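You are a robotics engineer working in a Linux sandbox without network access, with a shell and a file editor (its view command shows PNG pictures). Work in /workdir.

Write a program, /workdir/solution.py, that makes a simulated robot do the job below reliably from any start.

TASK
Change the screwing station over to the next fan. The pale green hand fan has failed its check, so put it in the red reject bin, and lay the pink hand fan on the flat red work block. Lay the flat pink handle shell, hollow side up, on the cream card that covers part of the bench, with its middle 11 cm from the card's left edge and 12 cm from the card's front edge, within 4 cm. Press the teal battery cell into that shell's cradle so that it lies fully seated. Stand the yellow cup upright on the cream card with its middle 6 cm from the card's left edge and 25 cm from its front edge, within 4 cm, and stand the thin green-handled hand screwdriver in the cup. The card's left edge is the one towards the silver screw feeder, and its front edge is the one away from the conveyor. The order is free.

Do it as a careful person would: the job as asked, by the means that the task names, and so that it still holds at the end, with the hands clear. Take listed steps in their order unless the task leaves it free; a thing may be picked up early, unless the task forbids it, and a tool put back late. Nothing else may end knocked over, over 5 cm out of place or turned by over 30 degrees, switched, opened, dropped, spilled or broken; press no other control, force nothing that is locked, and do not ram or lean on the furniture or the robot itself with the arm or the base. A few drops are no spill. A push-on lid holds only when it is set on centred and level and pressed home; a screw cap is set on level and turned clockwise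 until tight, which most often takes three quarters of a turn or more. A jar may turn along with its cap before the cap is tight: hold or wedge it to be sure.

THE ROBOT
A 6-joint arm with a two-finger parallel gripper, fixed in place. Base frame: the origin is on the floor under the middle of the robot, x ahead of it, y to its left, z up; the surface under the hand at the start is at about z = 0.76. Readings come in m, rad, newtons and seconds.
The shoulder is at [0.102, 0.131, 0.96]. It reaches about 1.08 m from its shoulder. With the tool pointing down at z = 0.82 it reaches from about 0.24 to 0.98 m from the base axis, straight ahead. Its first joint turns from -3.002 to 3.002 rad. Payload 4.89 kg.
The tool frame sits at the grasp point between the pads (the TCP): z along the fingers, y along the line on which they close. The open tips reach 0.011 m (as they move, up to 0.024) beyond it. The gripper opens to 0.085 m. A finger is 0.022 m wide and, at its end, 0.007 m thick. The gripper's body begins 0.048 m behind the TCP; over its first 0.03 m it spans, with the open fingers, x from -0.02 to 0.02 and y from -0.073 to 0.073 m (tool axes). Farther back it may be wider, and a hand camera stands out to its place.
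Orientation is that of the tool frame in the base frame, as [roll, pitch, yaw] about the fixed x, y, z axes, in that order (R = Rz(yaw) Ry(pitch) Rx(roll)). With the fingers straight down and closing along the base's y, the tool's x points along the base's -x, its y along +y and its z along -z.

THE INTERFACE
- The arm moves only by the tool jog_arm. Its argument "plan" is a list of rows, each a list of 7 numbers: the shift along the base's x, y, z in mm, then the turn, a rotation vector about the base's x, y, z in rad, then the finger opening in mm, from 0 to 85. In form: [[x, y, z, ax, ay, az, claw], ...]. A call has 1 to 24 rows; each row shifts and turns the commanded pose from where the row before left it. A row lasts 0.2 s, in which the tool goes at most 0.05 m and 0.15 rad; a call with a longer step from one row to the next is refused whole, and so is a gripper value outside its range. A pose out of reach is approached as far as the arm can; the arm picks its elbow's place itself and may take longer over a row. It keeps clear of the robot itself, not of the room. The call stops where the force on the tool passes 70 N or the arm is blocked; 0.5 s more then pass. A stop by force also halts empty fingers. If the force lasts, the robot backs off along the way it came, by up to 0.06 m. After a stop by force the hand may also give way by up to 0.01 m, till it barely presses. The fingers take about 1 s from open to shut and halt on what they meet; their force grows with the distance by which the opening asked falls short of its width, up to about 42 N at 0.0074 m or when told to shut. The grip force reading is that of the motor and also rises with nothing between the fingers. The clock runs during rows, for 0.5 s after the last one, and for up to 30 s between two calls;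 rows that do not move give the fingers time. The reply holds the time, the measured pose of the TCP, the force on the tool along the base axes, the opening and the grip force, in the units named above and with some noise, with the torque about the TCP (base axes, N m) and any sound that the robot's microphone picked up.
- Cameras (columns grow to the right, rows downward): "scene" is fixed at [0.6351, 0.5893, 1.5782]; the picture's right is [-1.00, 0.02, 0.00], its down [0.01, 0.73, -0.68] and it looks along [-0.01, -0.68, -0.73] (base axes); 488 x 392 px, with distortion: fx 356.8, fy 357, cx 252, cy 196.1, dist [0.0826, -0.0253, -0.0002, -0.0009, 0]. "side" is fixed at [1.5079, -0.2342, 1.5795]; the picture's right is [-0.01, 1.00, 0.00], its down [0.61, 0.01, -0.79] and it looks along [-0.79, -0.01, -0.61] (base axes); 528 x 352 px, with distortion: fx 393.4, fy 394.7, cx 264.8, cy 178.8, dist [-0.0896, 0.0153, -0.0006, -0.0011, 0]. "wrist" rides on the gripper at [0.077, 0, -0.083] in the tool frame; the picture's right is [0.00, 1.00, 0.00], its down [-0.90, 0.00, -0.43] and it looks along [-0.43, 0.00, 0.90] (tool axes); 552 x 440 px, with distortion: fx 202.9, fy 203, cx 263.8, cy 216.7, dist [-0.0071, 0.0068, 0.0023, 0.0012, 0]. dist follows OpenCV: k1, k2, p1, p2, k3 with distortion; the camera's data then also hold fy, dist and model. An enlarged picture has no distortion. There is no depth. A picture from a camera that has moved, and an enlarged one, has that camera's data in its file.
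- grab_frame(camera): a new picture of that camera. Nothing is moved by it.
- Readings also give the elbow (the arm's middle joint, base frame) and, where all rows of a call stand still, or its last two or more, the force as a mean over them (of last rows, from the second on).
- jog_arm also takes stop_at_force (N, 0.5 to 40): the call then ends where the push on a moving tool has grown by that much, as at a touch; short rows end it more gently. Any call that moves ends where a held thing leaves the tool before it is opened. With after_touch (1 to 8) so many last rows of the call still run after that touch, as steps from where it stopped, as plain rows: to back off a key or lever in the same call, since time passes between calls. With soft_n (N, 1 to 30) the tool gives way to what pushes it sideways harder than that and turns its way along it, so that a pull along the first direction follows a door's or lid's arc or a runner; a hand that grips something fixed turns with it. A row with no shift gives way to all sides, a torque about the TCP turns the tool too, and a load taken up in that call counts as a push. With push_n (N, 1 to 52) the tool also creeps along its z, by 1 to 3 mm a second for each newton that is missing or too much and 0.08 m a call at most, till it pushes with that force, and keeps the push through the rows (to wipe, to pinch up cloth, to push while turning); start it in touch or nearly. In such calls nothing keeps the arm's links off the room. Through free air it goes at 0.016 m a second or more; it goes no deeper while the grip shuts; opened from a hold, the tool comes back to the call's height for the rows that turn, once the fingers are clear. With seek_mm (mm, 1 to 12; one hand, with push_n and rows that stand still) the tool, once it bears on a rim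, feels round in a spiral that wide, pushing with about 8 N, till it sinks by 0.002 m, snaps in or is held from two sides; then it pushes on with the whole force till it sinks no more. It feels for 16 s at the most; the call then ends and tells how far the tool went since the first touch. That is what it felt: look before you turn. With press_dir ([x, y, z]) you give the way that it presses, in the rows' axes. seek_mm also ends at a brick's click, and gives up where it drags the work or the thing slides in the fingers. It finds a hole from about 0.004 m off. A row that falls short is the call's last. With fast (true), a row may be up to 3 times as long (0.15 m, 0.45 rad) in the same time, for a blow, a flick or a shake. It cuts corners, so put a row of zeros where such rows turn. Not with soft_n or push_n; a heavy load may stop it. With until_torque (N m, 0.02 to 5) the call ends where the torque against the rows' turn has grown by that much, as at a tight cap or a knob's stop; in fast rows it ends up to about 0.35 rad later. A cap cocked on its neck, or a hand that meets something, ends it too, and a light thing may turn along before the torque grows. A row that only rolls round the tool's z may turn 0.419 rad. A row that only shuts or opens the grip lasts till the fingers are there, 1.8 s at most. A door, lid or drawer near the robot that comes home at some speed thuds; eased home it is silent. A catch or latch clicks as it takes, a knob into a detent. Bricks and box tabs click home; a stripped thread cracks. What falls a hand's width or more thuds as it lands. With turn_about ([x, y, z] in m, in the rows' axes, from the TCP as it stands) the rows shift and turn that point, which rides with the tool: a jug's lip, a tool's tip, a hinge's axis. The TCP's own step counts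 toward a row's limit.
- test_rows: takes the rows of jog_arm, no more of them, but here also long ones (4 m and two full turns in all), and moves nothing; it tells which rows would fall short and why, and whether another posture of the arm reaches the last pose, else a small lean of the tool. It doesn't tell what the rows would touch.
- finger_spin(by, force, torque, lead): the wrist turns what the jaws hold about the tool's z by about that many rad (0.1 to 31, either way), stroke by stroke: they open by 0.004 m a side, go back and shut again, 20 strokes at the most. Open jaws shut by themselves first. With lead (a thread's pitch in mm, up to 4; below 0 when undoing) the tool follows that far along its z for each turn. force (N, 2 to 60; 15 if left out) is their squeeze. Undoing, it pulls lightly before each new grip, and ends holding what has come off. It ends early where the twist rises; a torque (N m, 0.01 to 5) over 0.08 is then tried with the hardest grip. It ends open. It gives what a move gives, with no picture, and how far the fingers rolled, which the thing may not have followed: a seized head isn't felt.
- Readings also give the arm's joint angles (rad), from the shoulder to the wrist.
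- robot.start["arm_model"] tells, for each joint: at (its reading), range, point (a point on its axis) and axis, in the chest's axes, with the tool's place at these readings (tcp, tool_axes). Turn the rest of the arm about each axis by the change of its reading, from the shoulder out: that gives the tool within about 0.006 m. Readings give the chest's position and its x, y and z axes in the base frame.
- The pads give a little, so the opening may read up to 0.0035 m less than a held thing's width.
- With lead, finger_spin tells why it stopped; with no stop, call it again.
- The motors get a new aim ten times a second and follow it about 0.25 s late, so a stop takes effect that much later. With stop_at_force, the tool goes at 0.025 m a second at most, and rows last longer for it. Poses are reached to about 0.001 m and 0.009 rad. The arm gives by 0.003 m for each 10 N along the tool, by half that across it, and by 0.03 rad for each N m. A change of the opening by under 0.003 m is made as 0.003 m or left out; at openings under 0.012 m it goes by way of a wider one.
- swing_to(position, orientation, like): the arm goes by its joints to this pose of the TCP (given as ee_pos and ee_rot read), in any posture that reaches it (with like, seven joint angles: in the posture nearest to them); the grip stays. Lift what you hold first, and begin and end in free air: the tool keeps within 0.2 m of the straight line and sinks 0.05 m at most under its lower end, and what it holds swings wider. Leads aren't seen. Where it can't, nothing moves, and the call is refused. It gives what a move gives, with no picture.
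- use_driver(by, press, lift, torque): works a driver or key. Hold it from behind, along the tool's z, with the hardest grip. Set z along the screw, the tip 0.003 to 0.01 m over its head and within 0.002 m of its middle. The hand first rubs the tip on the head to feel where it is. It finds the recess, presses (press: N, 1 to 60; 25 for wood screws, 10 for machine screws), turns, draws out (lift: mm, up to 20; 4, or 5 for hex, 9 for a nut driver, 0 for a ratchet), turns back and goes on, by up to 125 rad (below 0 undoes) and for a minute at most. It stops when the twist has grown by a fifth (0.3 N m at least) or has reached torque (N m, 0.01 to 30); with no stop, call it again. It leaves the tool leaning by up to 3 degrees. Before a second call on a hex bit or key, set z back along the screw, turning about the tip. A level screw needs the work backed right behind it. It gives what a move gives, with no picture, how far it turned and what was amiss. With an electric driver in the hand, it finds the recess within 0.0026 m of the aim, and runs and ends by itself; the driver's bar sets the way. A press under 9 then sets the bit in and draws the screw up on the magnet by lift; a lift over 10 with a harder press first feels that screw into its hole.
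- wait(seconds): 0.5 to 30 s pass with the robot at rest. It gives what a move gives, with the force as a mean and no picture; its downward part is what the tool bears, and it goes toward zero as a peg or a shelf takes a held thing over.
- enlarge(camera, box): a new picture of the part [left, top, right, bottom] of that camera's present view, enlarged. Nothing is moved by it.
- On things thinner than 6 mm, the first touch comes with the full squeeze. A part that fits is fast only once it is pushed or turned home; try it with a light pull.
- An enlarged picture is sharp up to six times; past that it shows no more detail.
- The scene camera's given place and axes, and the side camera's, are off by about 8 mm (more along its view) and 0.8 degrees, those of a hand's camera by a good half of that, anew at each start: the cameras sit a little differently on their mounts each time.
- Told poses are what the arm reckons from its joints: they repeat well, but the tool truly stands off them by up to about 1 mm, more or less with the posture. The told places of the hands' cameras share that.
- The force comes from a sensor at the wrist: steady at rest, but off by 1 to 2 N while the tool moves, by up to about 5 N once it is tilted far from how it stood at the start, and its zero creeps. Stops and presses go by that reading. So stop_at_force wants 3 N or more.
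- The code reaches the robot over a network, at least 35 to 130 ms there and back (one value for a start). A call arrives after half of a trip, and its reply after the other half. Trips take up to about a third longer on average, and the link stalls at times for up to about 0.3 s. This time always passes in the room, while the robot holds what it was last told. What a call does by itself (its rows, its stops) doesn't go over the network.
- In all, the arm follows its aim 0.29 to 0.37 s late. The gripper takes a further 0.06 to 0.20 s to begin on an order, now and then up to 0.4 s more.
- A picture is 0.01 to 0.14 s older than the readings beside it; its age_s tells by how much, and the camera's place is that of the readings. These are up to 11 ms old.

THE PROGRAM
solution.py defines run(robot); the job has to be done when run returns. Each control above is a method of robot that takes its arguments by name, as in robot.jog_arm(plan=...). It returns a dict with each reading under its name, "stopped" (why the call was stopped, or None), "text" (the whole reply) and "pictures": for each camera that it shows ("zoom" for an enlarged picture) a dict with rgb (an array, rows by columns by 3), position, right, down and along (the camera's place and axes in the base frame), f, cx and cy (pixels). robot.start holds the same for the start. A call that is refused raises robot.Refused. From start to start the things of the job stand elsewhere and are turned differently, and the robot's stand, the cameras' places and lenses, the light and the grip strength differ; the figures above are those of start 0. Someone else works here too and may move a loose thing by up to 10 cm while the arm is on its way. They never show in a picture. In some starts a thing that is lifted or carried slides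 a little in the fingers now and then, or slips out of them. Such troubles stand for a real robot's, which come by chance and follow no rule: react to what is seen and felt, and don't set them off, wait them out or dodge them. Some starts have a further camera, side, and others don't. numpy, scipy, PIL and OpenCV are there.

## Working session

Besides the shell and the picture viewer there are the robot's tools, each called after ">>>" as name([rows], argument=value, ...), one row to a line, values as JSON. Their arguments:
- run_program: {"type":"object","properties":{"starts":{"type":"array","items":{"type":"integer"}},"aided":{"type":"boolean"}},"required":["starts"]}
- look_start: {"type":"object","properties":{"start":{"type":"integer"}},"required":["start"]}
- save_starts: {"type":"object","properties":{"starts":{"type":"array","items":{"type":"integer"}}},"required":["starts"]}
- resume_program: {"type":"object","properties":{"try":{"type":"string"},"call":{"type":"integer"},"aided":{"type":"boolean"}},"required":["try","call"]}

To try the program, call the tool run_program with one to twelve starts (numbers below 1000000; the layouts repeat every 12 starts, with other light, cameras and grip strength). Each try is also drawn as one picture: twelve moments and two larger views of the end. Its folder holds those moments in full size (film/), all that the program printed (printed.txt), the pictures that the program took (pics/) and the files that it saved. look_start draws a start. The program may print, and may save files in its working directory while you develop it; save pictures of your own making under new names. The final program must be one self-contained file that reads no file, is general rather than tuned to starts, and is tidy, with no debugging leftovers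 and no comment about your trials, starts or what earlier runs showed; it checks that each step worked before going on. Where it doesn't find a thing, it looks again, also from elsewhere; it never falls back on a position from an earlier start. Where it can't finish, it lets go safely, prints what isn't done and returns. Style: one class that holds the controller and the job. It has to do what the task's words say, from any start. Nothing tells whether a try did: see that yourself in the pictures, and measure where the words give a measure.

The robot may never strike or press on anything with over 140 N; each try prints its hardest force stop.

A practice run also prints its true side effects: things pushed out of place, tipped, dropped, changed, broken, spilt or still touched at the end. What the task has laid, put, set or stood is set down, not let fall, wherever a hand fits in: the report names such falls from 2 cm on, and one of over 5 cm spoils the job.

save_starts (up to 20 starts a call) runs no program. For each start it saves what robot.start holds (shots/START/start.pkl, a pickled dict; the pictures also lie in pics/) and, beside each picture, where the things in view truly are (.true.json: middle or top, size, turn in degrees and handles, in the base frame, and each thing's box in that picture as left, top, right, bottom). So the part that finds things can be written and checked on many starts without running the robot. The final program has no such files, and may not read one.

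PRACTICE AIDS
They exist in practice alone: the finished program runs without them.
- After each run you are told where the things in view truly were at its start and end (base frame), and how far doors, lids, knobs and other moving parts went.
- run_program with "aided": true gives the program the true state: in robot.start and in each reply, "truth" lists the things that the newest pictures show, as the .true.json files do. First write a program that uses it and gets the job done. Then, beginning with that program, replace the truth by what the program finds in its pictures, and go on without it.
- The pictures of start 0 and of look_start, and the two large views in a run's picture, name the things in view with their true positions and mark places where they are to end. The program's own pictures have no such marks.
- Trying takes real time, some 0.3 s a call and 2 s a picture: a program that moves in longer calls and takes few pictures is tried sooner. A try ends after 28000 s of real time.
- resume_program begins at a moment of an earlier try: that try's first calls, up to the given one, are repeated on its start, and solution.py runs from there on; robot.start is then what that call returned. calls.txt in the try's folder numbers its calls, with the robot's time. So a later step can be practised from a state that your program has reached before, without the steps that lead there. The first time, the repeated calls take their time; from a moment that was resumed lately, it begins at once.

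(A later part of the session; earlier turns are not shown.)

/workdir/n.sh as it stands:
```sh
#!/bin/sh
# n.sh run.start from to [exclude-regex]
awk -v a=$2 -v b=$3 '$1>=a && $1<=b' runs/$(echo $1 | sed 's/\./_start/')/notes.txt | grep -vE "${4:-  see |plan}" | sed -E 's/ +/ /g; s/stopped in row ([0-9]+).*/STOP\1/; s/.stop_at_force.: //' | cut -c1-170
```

>>> run_program(starts=[84,85,86,87,88,89], aided=true)

```text
start 84: the program ran to its end; ended at 454 s after 239 calls; force stops 0; side effects: none; picture: runs/017_start84/film.png
truly, at the start (base frame, m): finished hand fan middle [0.847, -0.214, 0.81], turned -135.0 degrees; reject bin top [0.786, 0.142, 0.764], turned 58.0 degrees; screwless hand fan middle [0.685, -0.485, 0.784], turned -57.0 degrees; red work block top [0.848, -0.212, 0.79], turned -135.0 degrees; handle shell middle [0.528, -0.206, 0.766], turned -42.0 degrees; cream card cover top [0.615, -0.587, 0.76], turned -135.0 degrees; battery cell middle [0.601, -0.194, 0.769], turned 43.0 degrees; handle shell top [0.517, -0.196, 0.762], turned -42.0 degrees; screw cup middle [0.678, -0.032, 0.81], turned 28.0 degrees; small screwdriver middle [0.68, -0.242, 0.764], turned -136.0 degrees
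truly, at the end (base frame, m): finished hand fan middle [0.819, 0.122, 0.787], turned 149.0 degrees; reject bin top [0.786, 0.142, 0.764], turned 58.0 degrees; screwless hand fan middle [0.841, -0.193, 0.813], turned -41.0 degrees; red work block top [0.849, -0.212, 0.79], turned -135.0 degrees; handle shell middle [0.638, -0.46, 0.766], turned -46.0 degrees; cream card cover top [0.615, -0.587, 0.76], turned -135.0 degrees; battery cell middle [0.627, -0.45, 0.771], turned 45.0 degrees; handle shell top [0.627, -0.449, 0.762], turned -46.0 degrees; screw cup middle [0.766, -0.517, 0.81], turned -10.0 degrees; small screwdriver middle [0.781, -0.528, 0.834], turned -125.0 degrees; screw cup top [0.766, -0.517, 0.764], turned -10.0 degrees; feeder switch middle [0.987, -0.467, 0.915], turned to 12.0 degrees (shut -12.0, open 12.0); start lever middle [0.563, -0.417, 0.779], turned to -0.0 degrees (shut 0.0, open 6.0); rail brush middle [0.98, -0.4, 0.884], turned to -0.0 degrees (shut -30.0, open 30.0); electric screwdriver middle [0.542, -0.397, 0.779], turned -130.0 degrees; screw feeder middle [0.965, -0.385, 0.836], turned -135.0 degrees
truly, parts that move: fan head turns from 0 (shut) to 80 (open) degrees: 40 at the start, 0 to 42.3 on the way, 42.3 at the end; start lever turns from 0 (shut) to 6 (open) degrees: -0 at the start, -0 to -0 on the way, -0 at the end; power switch turns from -28 (shut) to 28 (open) degrees: 28 at the start, 28 to 28 on the way, 28 at the end; fan head turns from 0 (shut) to 80 (open) degrees: 40 at the start, 40 to 40 on the way, 40 at the end; driver bit turns from 0 (shut) to 360 (open) degrees: -0 at the start, -0 to -0 on the way, -0 at the end; fan head turns from 0 (shut) to 80 (open) degrees: 0 at the start, 0 to 0 on the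 way, 0 at the end; fan impeller turns from 0 (shut) to 360 (open) degrees: -0 at the start, -1.4 to 2.5 on the way, 2.5 at the end; feeder switch turns from -12 (shut) to 12 (open) degrees: 12 at the start, 12 to 12 on the way, 12 at the end

start 85: the program ran to its end; ended at 874 s after 481 calls; force stops 0; side effects: shell tipped; handle shell was let fall 4 cm into its place; picture: runs/017_start85/film.png
truly, at the start (base frame, m): finished hand fan middle [0.847, -0.214, 0.81], turned -135.0 degrees; reject bin top [0.947, 0.105, 0.764], turned -26.0 degrees; screwless hand fan middle [0.685, -0.485, 0.784], turned -57.0 degrees; red work block top [0.848, -0.212, 0.79], turned -135.0 degrees; handle shell middle [0.451, -0.104, 0.766], turned 44.0 degrees; cream card cover top [0.615, -0.587, 0.76], turned -135.0 degrees; battery cell middle [0.601, -0.194, 0.769], turned 43.0 degrees; handle shell top [0.44, -0.114, 0.762], turned 44.0 degrees; screw cup middle [0.699, -0.043, 0.81], turned -68.0 degrees; small screwdriver middle [0.68, -0.243, 0.764], turned -137.0 degrees; screw cup top [0.699, -0.043, 0.764], turned -68.0 degrees
truly, at the end (base frame, m): finished hand fan middle [0.932, 0.074, 0.787], turned 64.0 degrees; reject bin top [0.947, 0.105, 0.764], turned -26.0 degrees; screwless hand fan middle [0.841, -0.193, 0.813], turned -42.0 degrees; red work block top [0.848, -0.212, 0.79], turned -135.0 degrees; handle shell middle [0.635, -0.453, 0.766], turned 15.0 degrees; cream card cover top [0.615, -0.587, 0.76], turned -135.0 degrees; battery cell middle [0.614, -0.453, 0.781], turned 106.0 degrees; handle shell top [0.62, -0.456, 0.771], turned 15.0 degrees; screw cup middle [0.762, -0.512, 0.81], turned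 -96.0 degrees; small screwdriver middle [0.78, -0.516, 0.834], turned 72.0 degrees; screw cup top [0.762, -0.512, 0.764], turned -96.0 degrees; feeder switch middle [0.987, -0.467, 0.915], turned to 12.0 degrees (shut -12.0, open 12.0); start lever middle [0.563, -0.417, 0.779], turned to -0.0 degrees (shut 0.0, open 6.0); electric screwdriver middle [0.542, -0.398, 0.779], turned -130.0 degrees; rail brush middle [0.98, -0.401, 0.884], turned to -0.0 degrees (shut -30.0, open 30.0); screw feeder middle [0.965, -0.386, 0.836], turned -135.0 degrees
truly, parts that move: direction switch slides from 0 (shut) to 8 (open) mm: -0 at the start, -0 to -0 on the way, -0 at the end; start lever turns from 0 (shut) to 6 (open) degrees: -0 at the start, -0 to -0 on the way, -0 at the end; driver bit turns from 0 (shut) to 360 (open) degrees: -0 at the start, -0 to -0 on the way, 0 at the end; fan head turns from 0 (shut) to 80 (open) degrees: 40 at the start, 0 to 41.1 on the way, 41.1 at the end; fan head turns from 0 (shut) to 80 (open) degrees: 40 at the start, 40 to 40 on the way, 40 at the end; fan head turns from 0 (shut) to 80 (open) degrees: 0 at the start, 0 to 0 on the way, 0 at the end; power switch turns from -28 (shut) to 28 (open) degrees: 28 at the start, 28 to 28 on the way, 28 at the end; fan impeller turns from 0 (shut) to 360 (open) degrees: -0 at the start, -0.3 to 3 on the way, 3 at the end
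Not done: the battery is not in its place (shell): the fingers did not close on it as they should.

start 86: the program ran to its end; ended at 503 s after 262 calls; force stops 0; side effects: none; picture: runs/017_start86/film.png
truly, at the start (base frame, m): finished hand fan middle [0.882, -0.249, 0.81], turned -135.0 degrees; reject bin top [1.008, 0.243, 0.764], turned -127.0 degrees; screwless hand fan middle [0.721, -0.52, 0.784], turned -57.0 degrees; red work block top [0.884, -0.247, 0.79], turned -135.0 degrees; handle shell middle [0.452, -0.406, 0.766], turned 172.0 degrees; cream card cover top [0.651, -0.622, 0.76], turned -135.0 degrees; battery cell middle [0.636, -0.23, 0.769], turned 43.0 degrees; handle shell top [0.467, -0.409, 0.762], turned 172.0 degrees; screw cup middle [0.733, -0.12, 0.81], turned 70.0 degrees; small screwdriver middle [0.716, -0.278, 0.764], turned -136.0 degrees; screw cup top [0.733, -0.12, 0.764], turned 70.0 degrees; driver bit middle [0.666, -0.328, 0.777], turned to -0.0 degrees (shut 0.0, open 360.0); electric screwdriver middle [0.577, -0.433, 0.779], turned -130.0 degrees; start lever middle [0.599, -0.452, 0.779], turned to -0.0 degrees (shut 0.0, open 6.0)
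truly, at the end (base frame, m): finished hand fan middle [0.996, 0.282, 0.787], turned -51.0 degrees; reject bin top [1.008, 0.243, 0.764], turned -127.0 degrees; screwless hand fan middle [0.876, -0.228, 0.813], turned -42.0 degrees; red work block top [0.884, -0.247, 0.79], turned -135.0 degrees; handle shell middle [0.672, -0.492, 0.766], turned -165.0 degrees; cream card cover top [0.651, -0.622, 0.76], turned -135.0 degrees; battery cell middle [0.686, -0.488, 0.771], turned -75.0 degrees; handle shell top [0.687, -0.488, 0.762], turned -165.0 degrees; screw cup middle [0.798, -0.55, 0.81], turned 53.0 degrees; small screwdriver middle [0.814, -0.559, 0.834], turned 11.0 degrees; start lever middle [0.598, -0.452, 0.779], turned to -0.0 degrees (shut 0.0, open 6.0); feeder switch middle [1.023, -0.502, 0.915], turned to 12.0 degrees (shut -12.0, open 12.0); electric screwdriver middle [0.577, -0.433, 0.779], turned -130.0 degrees; rail brush middle [1.015, -0.436, 0.884], turned to -0.0 degrees (shut -30.0, open 30.0); driver bit middle [0.667, -0.328, 0.777], turned to -0.0 degrees (shut 0.0, open 360.0); screw feeder middle [1.0, -0.421, 0.836], turned -135.0 degrees
truly, parts that move: driver bit turns from 0 (shut) to 360 (open) degrees: -0 at the start, -0 to -0 on the way, -0 at the end; start lever turns from 0 (shut) to 6 (open) degrees: -0 at the start, -0 to -0 on the way, -0 at the end; fan head turns from 0 (shut) to 80 (open) degrees: 40 at the start, 0 to 41.1 on the way, 41.1 at the end; direction switch slides from 0 (shut) to 8 (open) mm: -0 at the start, -0 to -0 on the way, -0 at the end; fan impeller turns from 0 (shut) to 360 (open) degrees: -0 at the start, -2 to 3.7 on the way, 3.7 at the end; rail brush turns from -30 (shut) to 30 (open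) degrees: -0 at the start, -0 to -0 on the way, -0 at the end; feeder switch turns from -12 (shut) to 12 (open) degrees: 12 at the start, 12 to 12 on the way, 12 at the end; feeder drum turns from 0 (shut) to 360 (open) degrees: -0 at the start, -0 to -0 on the way, -0 at the end

start 87: the program ran to its end; ended at 1196 s after 620 calls; force stops 0; side effects: screw cup tipped; screw cup was dropped, not set down; fan doesn't lie flat; handle shell was let fall 4 cm into its place; picture: runs/017_start87/film.png
truly, at the start (base frame, m): finished hand fan middle [0.812, -0.178, 0.81], turned -135.0 degrees; reject bin top [0.877, 0.218, 0.764], turned -164.0 degrees; screwless hand fan middle [0.65, -0.449, 0.784], turned -57.0 degrees; red work block top [0.813, -0.177, 0.79], turned -135.0 degrees; handle shell middle [0.473, -0.234, 0.766], turned -87.0 degrees; cream card cover top [0.58, -0.551, 0.76], turned -135.0 degrees; battery cell middle [0.565, -0.159, 0.769], turned 43.0 degrees; handle shell top [0.472, -0.219, 0.762], turned -87.0 degrees; screw cup middle [0.678, -0.06, 0.81], turned 114.0 degrees; small screwdriver middle [0.645, -0.207, 0.764], turned -136.0 degrees; screw cup top [0.678, -0.06, 0.764], turned 114.0 degrees; electric screwdriver middle [0.506, -0.362, 0.779], turned -130.0 degrees; start lever middle [0.528, -0.382, 0.779], turned to -0.0 degrees (shut 0.0, open 6.0); driver bit middle [0.596, -0.257, 0.777], turned to -0.0 degrees (shut 0.0, open 360.0); fan head middle [0.749, -0.24, 0.81], turned to 0.0 degrees (shut 0.0, open 80.0)
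truly, at the end (base frame, m): finished hand fan middle [0.867, 0.251, 0.787], turned -75.0 degrees; reject bin top [0.877, 0.218, 0.764], turned -164.0 degrees; screwless hand fan middle [0.806, -0.159, 0.812], turned -39.0 degrees; red work block top [0.813, -0.177, 0.79], turned -135.0 degrees; handle shell middle [0.589, -0.434, 0.766], turned -45.0 degrees; cream card cover top [0.58, -0.551, 0.76], turned -135.0 degrees; battery cell middle [0.578, -0.423, 0.771], turned 44.0 degrees; handle shell top [0.578, -0.424, 0.762], turned -45.0 degrees; screw cup middle [0.628, -0.124, 0.792], turned 71.0 degrees; small screwdriver middle [0.645, -0.207, 0.764], turned -136.0 degrees; screw cup top [0.67, -0.143, 0.789], turned 71.0 degrees; fan impeller middle [0.818, -0.222, 0.819], turned to 4.4 degrees (shut 0.0, open 360.0); fan head middle [0.825, -0.224, 0.819], turned to 80.0 degrees (shut 0.0, open 80.0); red work block middle [0.813, -0.177, 0.775], turned -132.0 degrees; small screw middle [0.707, -0.152, 0.761], turned -15.0 degrees; rail brush middle [0.945, -0.365, 0.884], turned to -0.0 degrees (shut -30.0, open 30.0)
truly, parts that move: start lever turns from 0 (shut) to 6 (open) degrees: -0 at the start, -0 to -0 on the way, -0 at the end; driver bit turns from 0 (shut) to 360 (open) degrees: -0 at the start, -0 to -0 on the way, -0 at the end; fan head turns from 0 (shut) to 80 (open) degrees: 0 at the start, 0 to 80 on the way, 80 at the end; power switch turns from -28 (shut) to 28 (open) degrees: 28 at the start, 28 to 28 on the way, 28 at the end; fan impeller turns from 0 (shut) to 360 (open) degrees: -0 at the start, -0.4 to 4.4 on the way, 4.4 at the end; feeder switch turns from -12 (shut) to 12 (open) degrees: 12 at the start, 12 to 12 on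 the way, 12 at the end; rail brush turns from -30 (shut) to 30 (open) degrees: -0 at the start, -0 to -0 on the way, -0 at the end; feeder drum turns from 0 (shut) to 360 (open) degrees: -0 at the start, -0 to -0 on the way, -0 at the end
CAPPED

start 88: the program ran to its end; ended at 1137 s after 550 calls; force stops 0; side effects: screw cup tipped; screw cup was dropped, not set down; picture: runs/017_start88/film.png
truly, at the start (base frame, m): finished hand fan middle [0.847, -0.214, 0.81], turned -135.0 degrees; reject bin top [0.885, 0.148, 0.764], turned 76.0 degrees; screwless hand fan middle [0.685, -0.485, 0.784], turned -57.0 degrees; red work block top [0.848, -0.212, 0.79], turned -135.0 degrees; handle shell middle [0.423, -0.219, 0.766], turned -107.0 degrees; cream card cover top [0.615, -0.587, 0.76], turned -135.0 degrees; battery cell middle [0.601, -0.194, 0.769], turned 43.0 degrees; handle shell top [0.428, -0.205, 0.762], turned -107.0 degrees; screw cup middle [0.722, -0.1, 0.81], turned 40.0 degrees; small screwdriver middle [0.68, -0.242, 0.764], turned -136.0 degrees; screw cup top [0.722, -0.1, 0.764], turned 40.0 degrees
truly, at the end (base frame, m): finished hand fan middle [0.92, 0.138, 0.787], turned 165.0 degrees; reject bin top [0.885, 0.148, 0.764], turned 76.0 degrees; screwless hand fan middle [0.84, -0.193, 0.813], turned -42.0 degrees; red work block top [0.849, -0.212, 0.79], turned -135.0 degrees; handle shell middle [0.637, -0.459, 0.766], turned -106.0 degrees; cream card cover top [0.615, -0.587, 0.76], turned -135.0 degrees; battery cell middle [0.641, -0.445, 0.771], turned 164.0 degrees; handle shell top [0.641, -0.444, 0.762], turned -106.0 degrees; screw cup middle [0.655, -0.23, 0.792], turned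 -77.0 degrees; small screwdriver middle [0.741, -0.184, 0.764], turned -176.0 degrees; screw cup top [0.7, -0.237, 0.788], turned -77.0 degrees; small screw middle [0.724, -0.187, 0.761], turned -65.0 degrees; fan impeller middle [0.873, -0.267, 0.818], turned to 3.8 degrees (shut 0.0, open 360.0); fan head middle [0.88, -0.265, 0.818], turned to 41.7 degrees (shut 0.0, open 80.0); red work block middle [0.849, -0.212, 0.775], turned -132.0 degrees; driver bit middle [0.624, -0.287, 0.776], turned to 0.1 degrees (shut 0.0, open 360.0)
truly, parts that move: fan head turns from 0 (shut) to 80 (open) degrees: 40 at the start, 0 to 41.7 on the way, 41.7 at the end; start lever turns from 0 (shut) to 6 (open) degrees: -0 at the start, -0 to -0 on the way, -0 at the end; direction switch slides from 0 (shut) to 8 (open) mm: -0 at the start, -0 to -0 on the way, -0 at the end; fan head turns from 0 (shut) to 80 (open) degrees: 40 at the start, 40 to 40 on the way, 40 at the end; fan head turns from 0 (shut) to 80 (open) degrees: 0 at the start, 0 to 0 on the way, 0 at the end; fan impeller turns from 0 (shut) to 360 (open) degrees: -0 at the start, -1.3 to 3.8 on the way, 3.8 at the end; rail brush turns from -30 (shut) to 30 (open) degrees: -0 at the start, -0 to -0 on the way, -0 at the end; feeder drum turns from 0 (shut) to 360 (open) degrees: -0 at the start, -0 to -0 on the way, -0 at the end
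Not done: the cup is not in its place (card): the fingers did not close on it as they should.
Not done: the screwdriver is not in its place (cup): the fingers met something on their way down.

start 89: the program ran to its end; ended at 1300 s after 620 calls; force stops 0; side effects: screw cup tipped; screw cup was dropped, not set down; small driver was dropped, not set down; shell was dropped, not set down; handle shell was let fall 6 cm into its place; screw cup was let fall 6 cm into its place; picture: runs/017_start89/film.png
truly, at the start (base frame, m): finished hand fan middle [0.847, -0.214, 0.81], turned -135.0 degrees; reject bin top [0.97, 0.249, 0.764], turned 59.0 degrees; screwless hand fan middle [0.685, -0.485, 0.784], turned -57.0 degrees; red work block top [0.848, -0.212, 0.79], turned -135.0 degrees; handle shell middle [0.357, -0.242, 0.766], turned 180.0 degrees; cream card cover top [0.615, -0.587, 0.76], turned -135.0 degrees; battery cell middle [0.601, -0.194, 0.769], turned 43.0 degrees; handle shell top [0.372, -0.242, 0.762], turned 180.0 degrees; screw cup middle [0.729, -0.088, 0.81], turned 82.0 degrees; small screwdriver middle [0.68, -0.242, 0.764], turned -136.0 degrees; screw cup top [0.729, -0.088, 0.764], turned 82.0 degrees; driver bit middle [0.631, -0.292, 0.777], turned to -0.0 degrees (shut 0.0, open 360.0); electric screwdriver middle [0.542, -0.397, 0.779], turned -130.0 degrees
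truly, at the end (base frame, m): finished hand fan middle [0.944, 0.265, 0.787], turned -31.0 degrees; reject bin top [0.97, 0.249, 0.764], turned 59.0 degrees; screwless hand fan middle [0.84, -0.193, 0.813], turned -42.0 degrees; red work block top [0.849, -0.212, 0.79], turned -135.0 degrees; handle shell middle [0.618, -0.444, 0.766], turned -164.0 degrees; cream card cover top [0.615, -0.587, 0.76], turned -135.0 degrees; battery cell middle [0.631, -0.441, 0.771], turned -75.0 degrees; handle shell top [0.633, -0.44, 0.762], turned -164.0 degrees; screw cup middle [0.666, -0.197, 0.792], turned 70.0 degrees; small screwdriver middle [0.591, -0.224, 0.765], turned -90.0 degrees; screw cup top [0.71, -0.21, 0.789], turned 70.0 degrees; driver bit middle [0.641, -0.301, 0.777], turned to -1.2 degrees (shut 0.0, open 360.0); electric screwdriver middle [0.542, -0.397, 0.779], turned -136.0 degrees; start lever middle [0.561, -0.419, 0.779], turned to -0.0 degrees (shut 0.0, open 6.0); small screw middle [0.743, -0.187, 0.761], turned -15.0 degrees; direction switch middle [0.498, -0.407, 0.78], slid to -0.0 (shut 0.0, open 0.008)
truly, parts that move: driver bit turns from 0 (shut) to 360 (open) degrees: -0 at the start, -1.2 to -0 on the way, -1.2 at the end; fan head turns from 0 (shut) to 80 (open) degrees: 40 at the start, 0 to 40.3 on the way, 40.3 at the end; start lever turns from 0 (shut) to 6 (open) degrees: -0 at the start, -0 to -0 on the way, -0 at the end; power switch turns from -28 (shut) to 28 (open) degrees: 28 at the start, 28 to 28 on the way, 28 at the end; fan head turns from 0 (shut) to 80 (open) degrees: 40 at the start, 40 to 40 on the way, 40 at the end; fan head turns from 0 (shut) to 80 (open) degrees: 0 at the start, 0 to 0 on the way, 0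 at the end; fan impeller turns from 0 (shut) to 360 (open) degrees: -0 at the start, -1.6 to 1.4 on the way, 1.4 at the end; rail brush turns from -30 (shut) to 30 (open) degrees: -0 at the start, -0 to -0 on the way, -0 at the end
CAPPED
```

```bash
cd /workdir && grep -hE "DROP|TROUBLE" runs/017_start8[4-7]/notes.txt | grep -v slipped | sed -E 's/ +/ /g' | cut -c1-100 | head -60; ./n.sh 017.87 55 90 "  see |still|locate|plan" | cut -c1-150 | head -50
```

```text
 53 115.2 DROP pink fan (0.7251 -0.4273 0.8342 y-53.4 p-3 t3)
 87 174.9 DROP shell (0.5839 -0.3336 0.8267 y-44.5 p-0 t0)
121 232.1 DROP battery (0.6870 -0.4942 0.8316 y134.5 p-0 t0)
163 306.5 DROP cup (0.7359 -0.3455 0.7906 y-34.0 p0 t0)
195 361.6 DROP screwdriver (0.6853 -0.2733 0.8167 y-57.7 p-2 t4)
 72 148.7 DROP pink fan (0.7160 -0.4460 0.8204 y-54.1 p-3 t3)
115 229.6 DROP shell (0.5931 -0.3146 0.8306 y24.0 p0 t0)
149 292.3 DROP battery (0.6764 -0.3618 0.8257 y176.0 p0 t0)
227 429.0 DROP cup (0.7225 -0.2196 0.8105 y-20.2 p-0 t0)
259 486.6 DROP screwdriver (0.6826 -0.2712 0.8198 y-57.6 p-3 t4)
380 698.7 TROUBLE the fingers did not close on it as they should
411 753.8 TROUBLE the fingers did not close on it as they should
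425 776.5 TROUBLE the fingers did not close on it as they should
466 844.5 TROUBLE the fingers did not close on it as they should
 68 137.6 DROP pink fan (0.7501 -0.4786 0.8188 y-55.1 p-3 t3)
112 214.6 DROP shell (0.5688 -0.3948 0.8315 y169.0 p0 t0)
144 273.6 DROP battery (0.7030 -0.3775 0.8227 y169.6 p-0 t0)
186 353.3 DROP cup (0.7532 -0.2499 0.8106 y-9.4 p0 t0)
218 409.4 DROP screwdriver (0.7184 -0.2889 0.8095 y-50.7 p-1 t1)
 55 121.9 DROP pink fan (0.6629 -0.4391 0.8096 y-55.9 p-3 t3)
 92 178.3 TROUBLE it did not come to rest where it should
138 260.4 DROP shell (0.5940 -0.4169 0.8199 y-75.5 p-0 t0)
159 295.3 DROP battery (0.5875 -0.4001 0.8330 y109.4 p-0 t0)
175 320.5 DROP battery (0.6205 -0.3670 0.8095 y164.8 p-0 t0)
217 399.6 DROP cup (0.6906 -0.1717 0.8100 y-27.3 p-0 t0)
231 423.7 TROUBLE the fingers did not close on it as they should
242 442.8 TROUBLE the fingers did not close on it as they should
253 462.8 TROUBLE the fingers did not close on it as they should
287 529.8 TROUBLE the fingers met something on their way down
319 593.8 TROUBLE the fingers met something on their way down
349 654.8 TROUBLE the fingers met something on their way down
376 713.3 TROUBLE the fingers met something on their way down
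436 833.1 TROUBLE the fingers did not close on it as they should
447 851.7 TROUBLE the fingers did not close on it as they should
458 869.7 TROUBLE the fingers did not close on it as they should
469 888.9 TROUBLE the fingers did not close on it as they should
496 944.1 TROUBLE the fingers met something on their way down
521 997.8 TROUBLE the fingers met something on their way down
544 1048.0 TROUBLE the fingers met something on their way down
569 1102.0 TROUBLE the fingers met something on their way down
 55 121.9 jog 5 [0.6735, -0.4108, 0.8585] F [-0.5, -0.4, -0.6] g 36.0 0.0364 0.1 
 55 121.9 held pink fan [0.658, -0.438, 0.784] -60.0 4 [-13.4 -27.8 74.7] SLID [ 0.8 -27.9 63.5]
 55 121.9 DROP pink fan (0.6629 -0.4391 0.8096 y-55.9 p-3 t3)
 56 124.2 jog 6 [0.6735, -0.4108, 0.8584] F [-0.7, 0.1, -0.5] g 12.0 0.0116 0.1 
 56 124.2 held pink fan [0.658, -0.438, 0.784] -60.0 4 [-13.5 -27.9 74.5] 
 56 124.2 TROUBLE the pink fan slipped out of the fingers
 57 126.0 jog 5 [0.6736, -0.411, 0.8991] F [0.1, -0.1, -0.3] g 12.0 0.0116 0.0 
 58 128.3 jog 8 [0.6735, -0.4107, 1.04] F [-0.2, -0.1, -0.6] g 85.0 0.0853 0.0 
 60 131.3 jog 7 [0.6518, -0.4785, 0.9631] F [0.2, -0.3, 0.6] g 85.0 0.0853 0.0 
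 61 131.3 SEE pink fan True (0.6560 -0.4402 0.7631 y-60.4 p-3 t3) 0.97 d5.4
 61 131.3 is_done pink fan False
 61 131.3 pick pink fan
 62 134.3 jog 7 [0.649, -0.4259, 0.8646] F [0.2, -0.5, 0.6] g 85.0 0.0853 0.0 
 63 134.3 SEE pink fan False (0.6560 -0.4402 0.7631 y-60.4 p-3 t3) 0.97 kept
 64 137.1 jog 7 [0.6489, -0.4802, 0.9635] F [0.3, 0.2, -0.2] g 85.0 0.0853 0.1 
 65 137.1 SEE pink fan True (0.6563 -0.4403 0.7631 y-60.4 p-3 t3) 0.97 d0.4
 66 141.1 jog 8 [0.649, -0.427, 0.8252] F [0.1, -0.3, 0.1] g 38.0 0.0384 0.1 
 67 142.1 jog 1 [0.6489, -0.427, 0.8252] F [0.9, -0.1, 0.2] g 38.0 0.0384 0.1 
 69 144.4 jog 7 {4.5} [0.6492, -0.4275, 0.7954] F [0.2, 0.0, 0.3] g 38.0 0.0384 0.0 
 70 146.1 jog 1 [0.6493, -0.4274, 0.7955] F [0.3, 0.4, 1.0] g 12.0 0.0239 21.8 
 70 146.1 truth pink fan [0.656, -0.439, 0.784] -60.0 4 
 71 147.7 jog 4 [0.6491, -0.4269, 0.8251] F [0.2, -0.6, -2.1] g 12.0 0.0239 21.1 
 71 147.7 held pink fan [0.656, -0.439, 0.814] -60.0 4 [-13.9 0.1 11.1] 
 71 147.7 put
 72 152.6 jog 20 [0.8816, -0.2312, 1.0049] F [-0.5, -0.2, -0.6] g 12.0 0.0239 21.8 
 72 152.6 held pink fan [0.878, -0.228, 0.947] -43.0 62 [ 4.7 0.1 57.9] SLID [18.6 0. 46.8]
 73 152.6 SEE block True (0.8123 -0.1784 0.7598 y47.2 p-0 t0) 0.99 d1.2
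 74 155.9 jog 10 [0.7946, -0.1515, 0.9501] F [0.1, -0.4, -1.5] g 12.0 0.0239 22.0 
 74 155.9 held pink fan [0.79, -0.148, 0.89] -44.0 64 [ 5.8 -0.2 60.1] SLID [ 1.1 -0.3 2.2]
 75 155.9 load pink fan False [ 0. -0. 0.] 0.0 0.31 0.47
 76 157.7 jog 21 {4.5} [0.7945, -0.151, 0.9398] F [0.1, 0.1, -1.7] g 12.0 0.0239 21.5 STOP1
 76 157.7 held pink fan [0.79, -0.147, 0.879] -44.0 64 [ 6.1 0.4 60.8] 
 77 159.2 jog 4 [0.7934, -0.1506, 0.9705] F [0.1, -0.3, -2.3] g 12.0 0.0239 22.0 
 77 159.2 held pink fan [0.789, -0.147, 0.91] -44.0 64 [ 5.7 0. 60.5] 
 78 159.2 load pink fan False [ 0. -0. 0.] 0.0 0.57 0.63
 79 162.1 jog 9 [0.8827, -0.2327, 1.0045] F [-0.3, 0.1, -1.8] g 12.0 0.0239 21.7 
 79 162.1 held pink fan [0.878, -0.229, 0.944] -44.0 64 [ 6. -0.1 60.5] 
 80 162.1 SEE block True (0.8122 -0.1783 0.7598 y47.3 p-0 t0) 0.99 d0.2
 81 165.5 jog 10 [0.7944, -0.1509, 0.9497] F [0.6, -0.6, -1.3] g 12.0 0.0239 22.5 
 81 165.5 held pink fan [0.79, -0.147, 0.889] -44.0 64 [ 5.9 0.3 60.7] 
 82 165.5 load pink fan False [ 0. -0. 0.] 0.0 0.31 0.45
 83 167.2 jog 21 {4.5} [0.7944, -0.1506, 0.9396] F [0.1, -0.3, -1.5] g 12.0 0.0239 21.6 STOP1
 83 167.2 held pink fan [0.79, -0.147, 0.879] -45.0 64 [ 5.7 0. 60.6] 
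 84 168.8 jog 4 [0.7945, -0.1505, 0.97] F [0.2, -0.1, -1.4] g 12.0 0.0239 22.1 
 84 168.8 held pink fan [0.79, -0.147, 0.91] -45.0 64 [ 5.7 -0.1 60. ] 
 85 168.8 load pink fan False [ 0. -0. 0.] 0.0 0.56 0.63
 86 171.7 jog 9 [0.8823, -0.2325, 1.0046] F [0.2, 0.1, -2.1] g 12.0 0.0239 21.7 
 86 171.7 held pink fan [0.878, -0.229, 0.944] -45.0 64 [ 5.6 0. 60.6] 
 87 171.7 SEE block True (0.8124 -0.1782 0.7598 y47.3 p-0 t0) 1.00 d0.2
 88 175.0 jog 10 [0.7944, -0.15, 0.9505] F [-0.1, -0.4, -1.2] g 12.0 0.0239 21.4 
```

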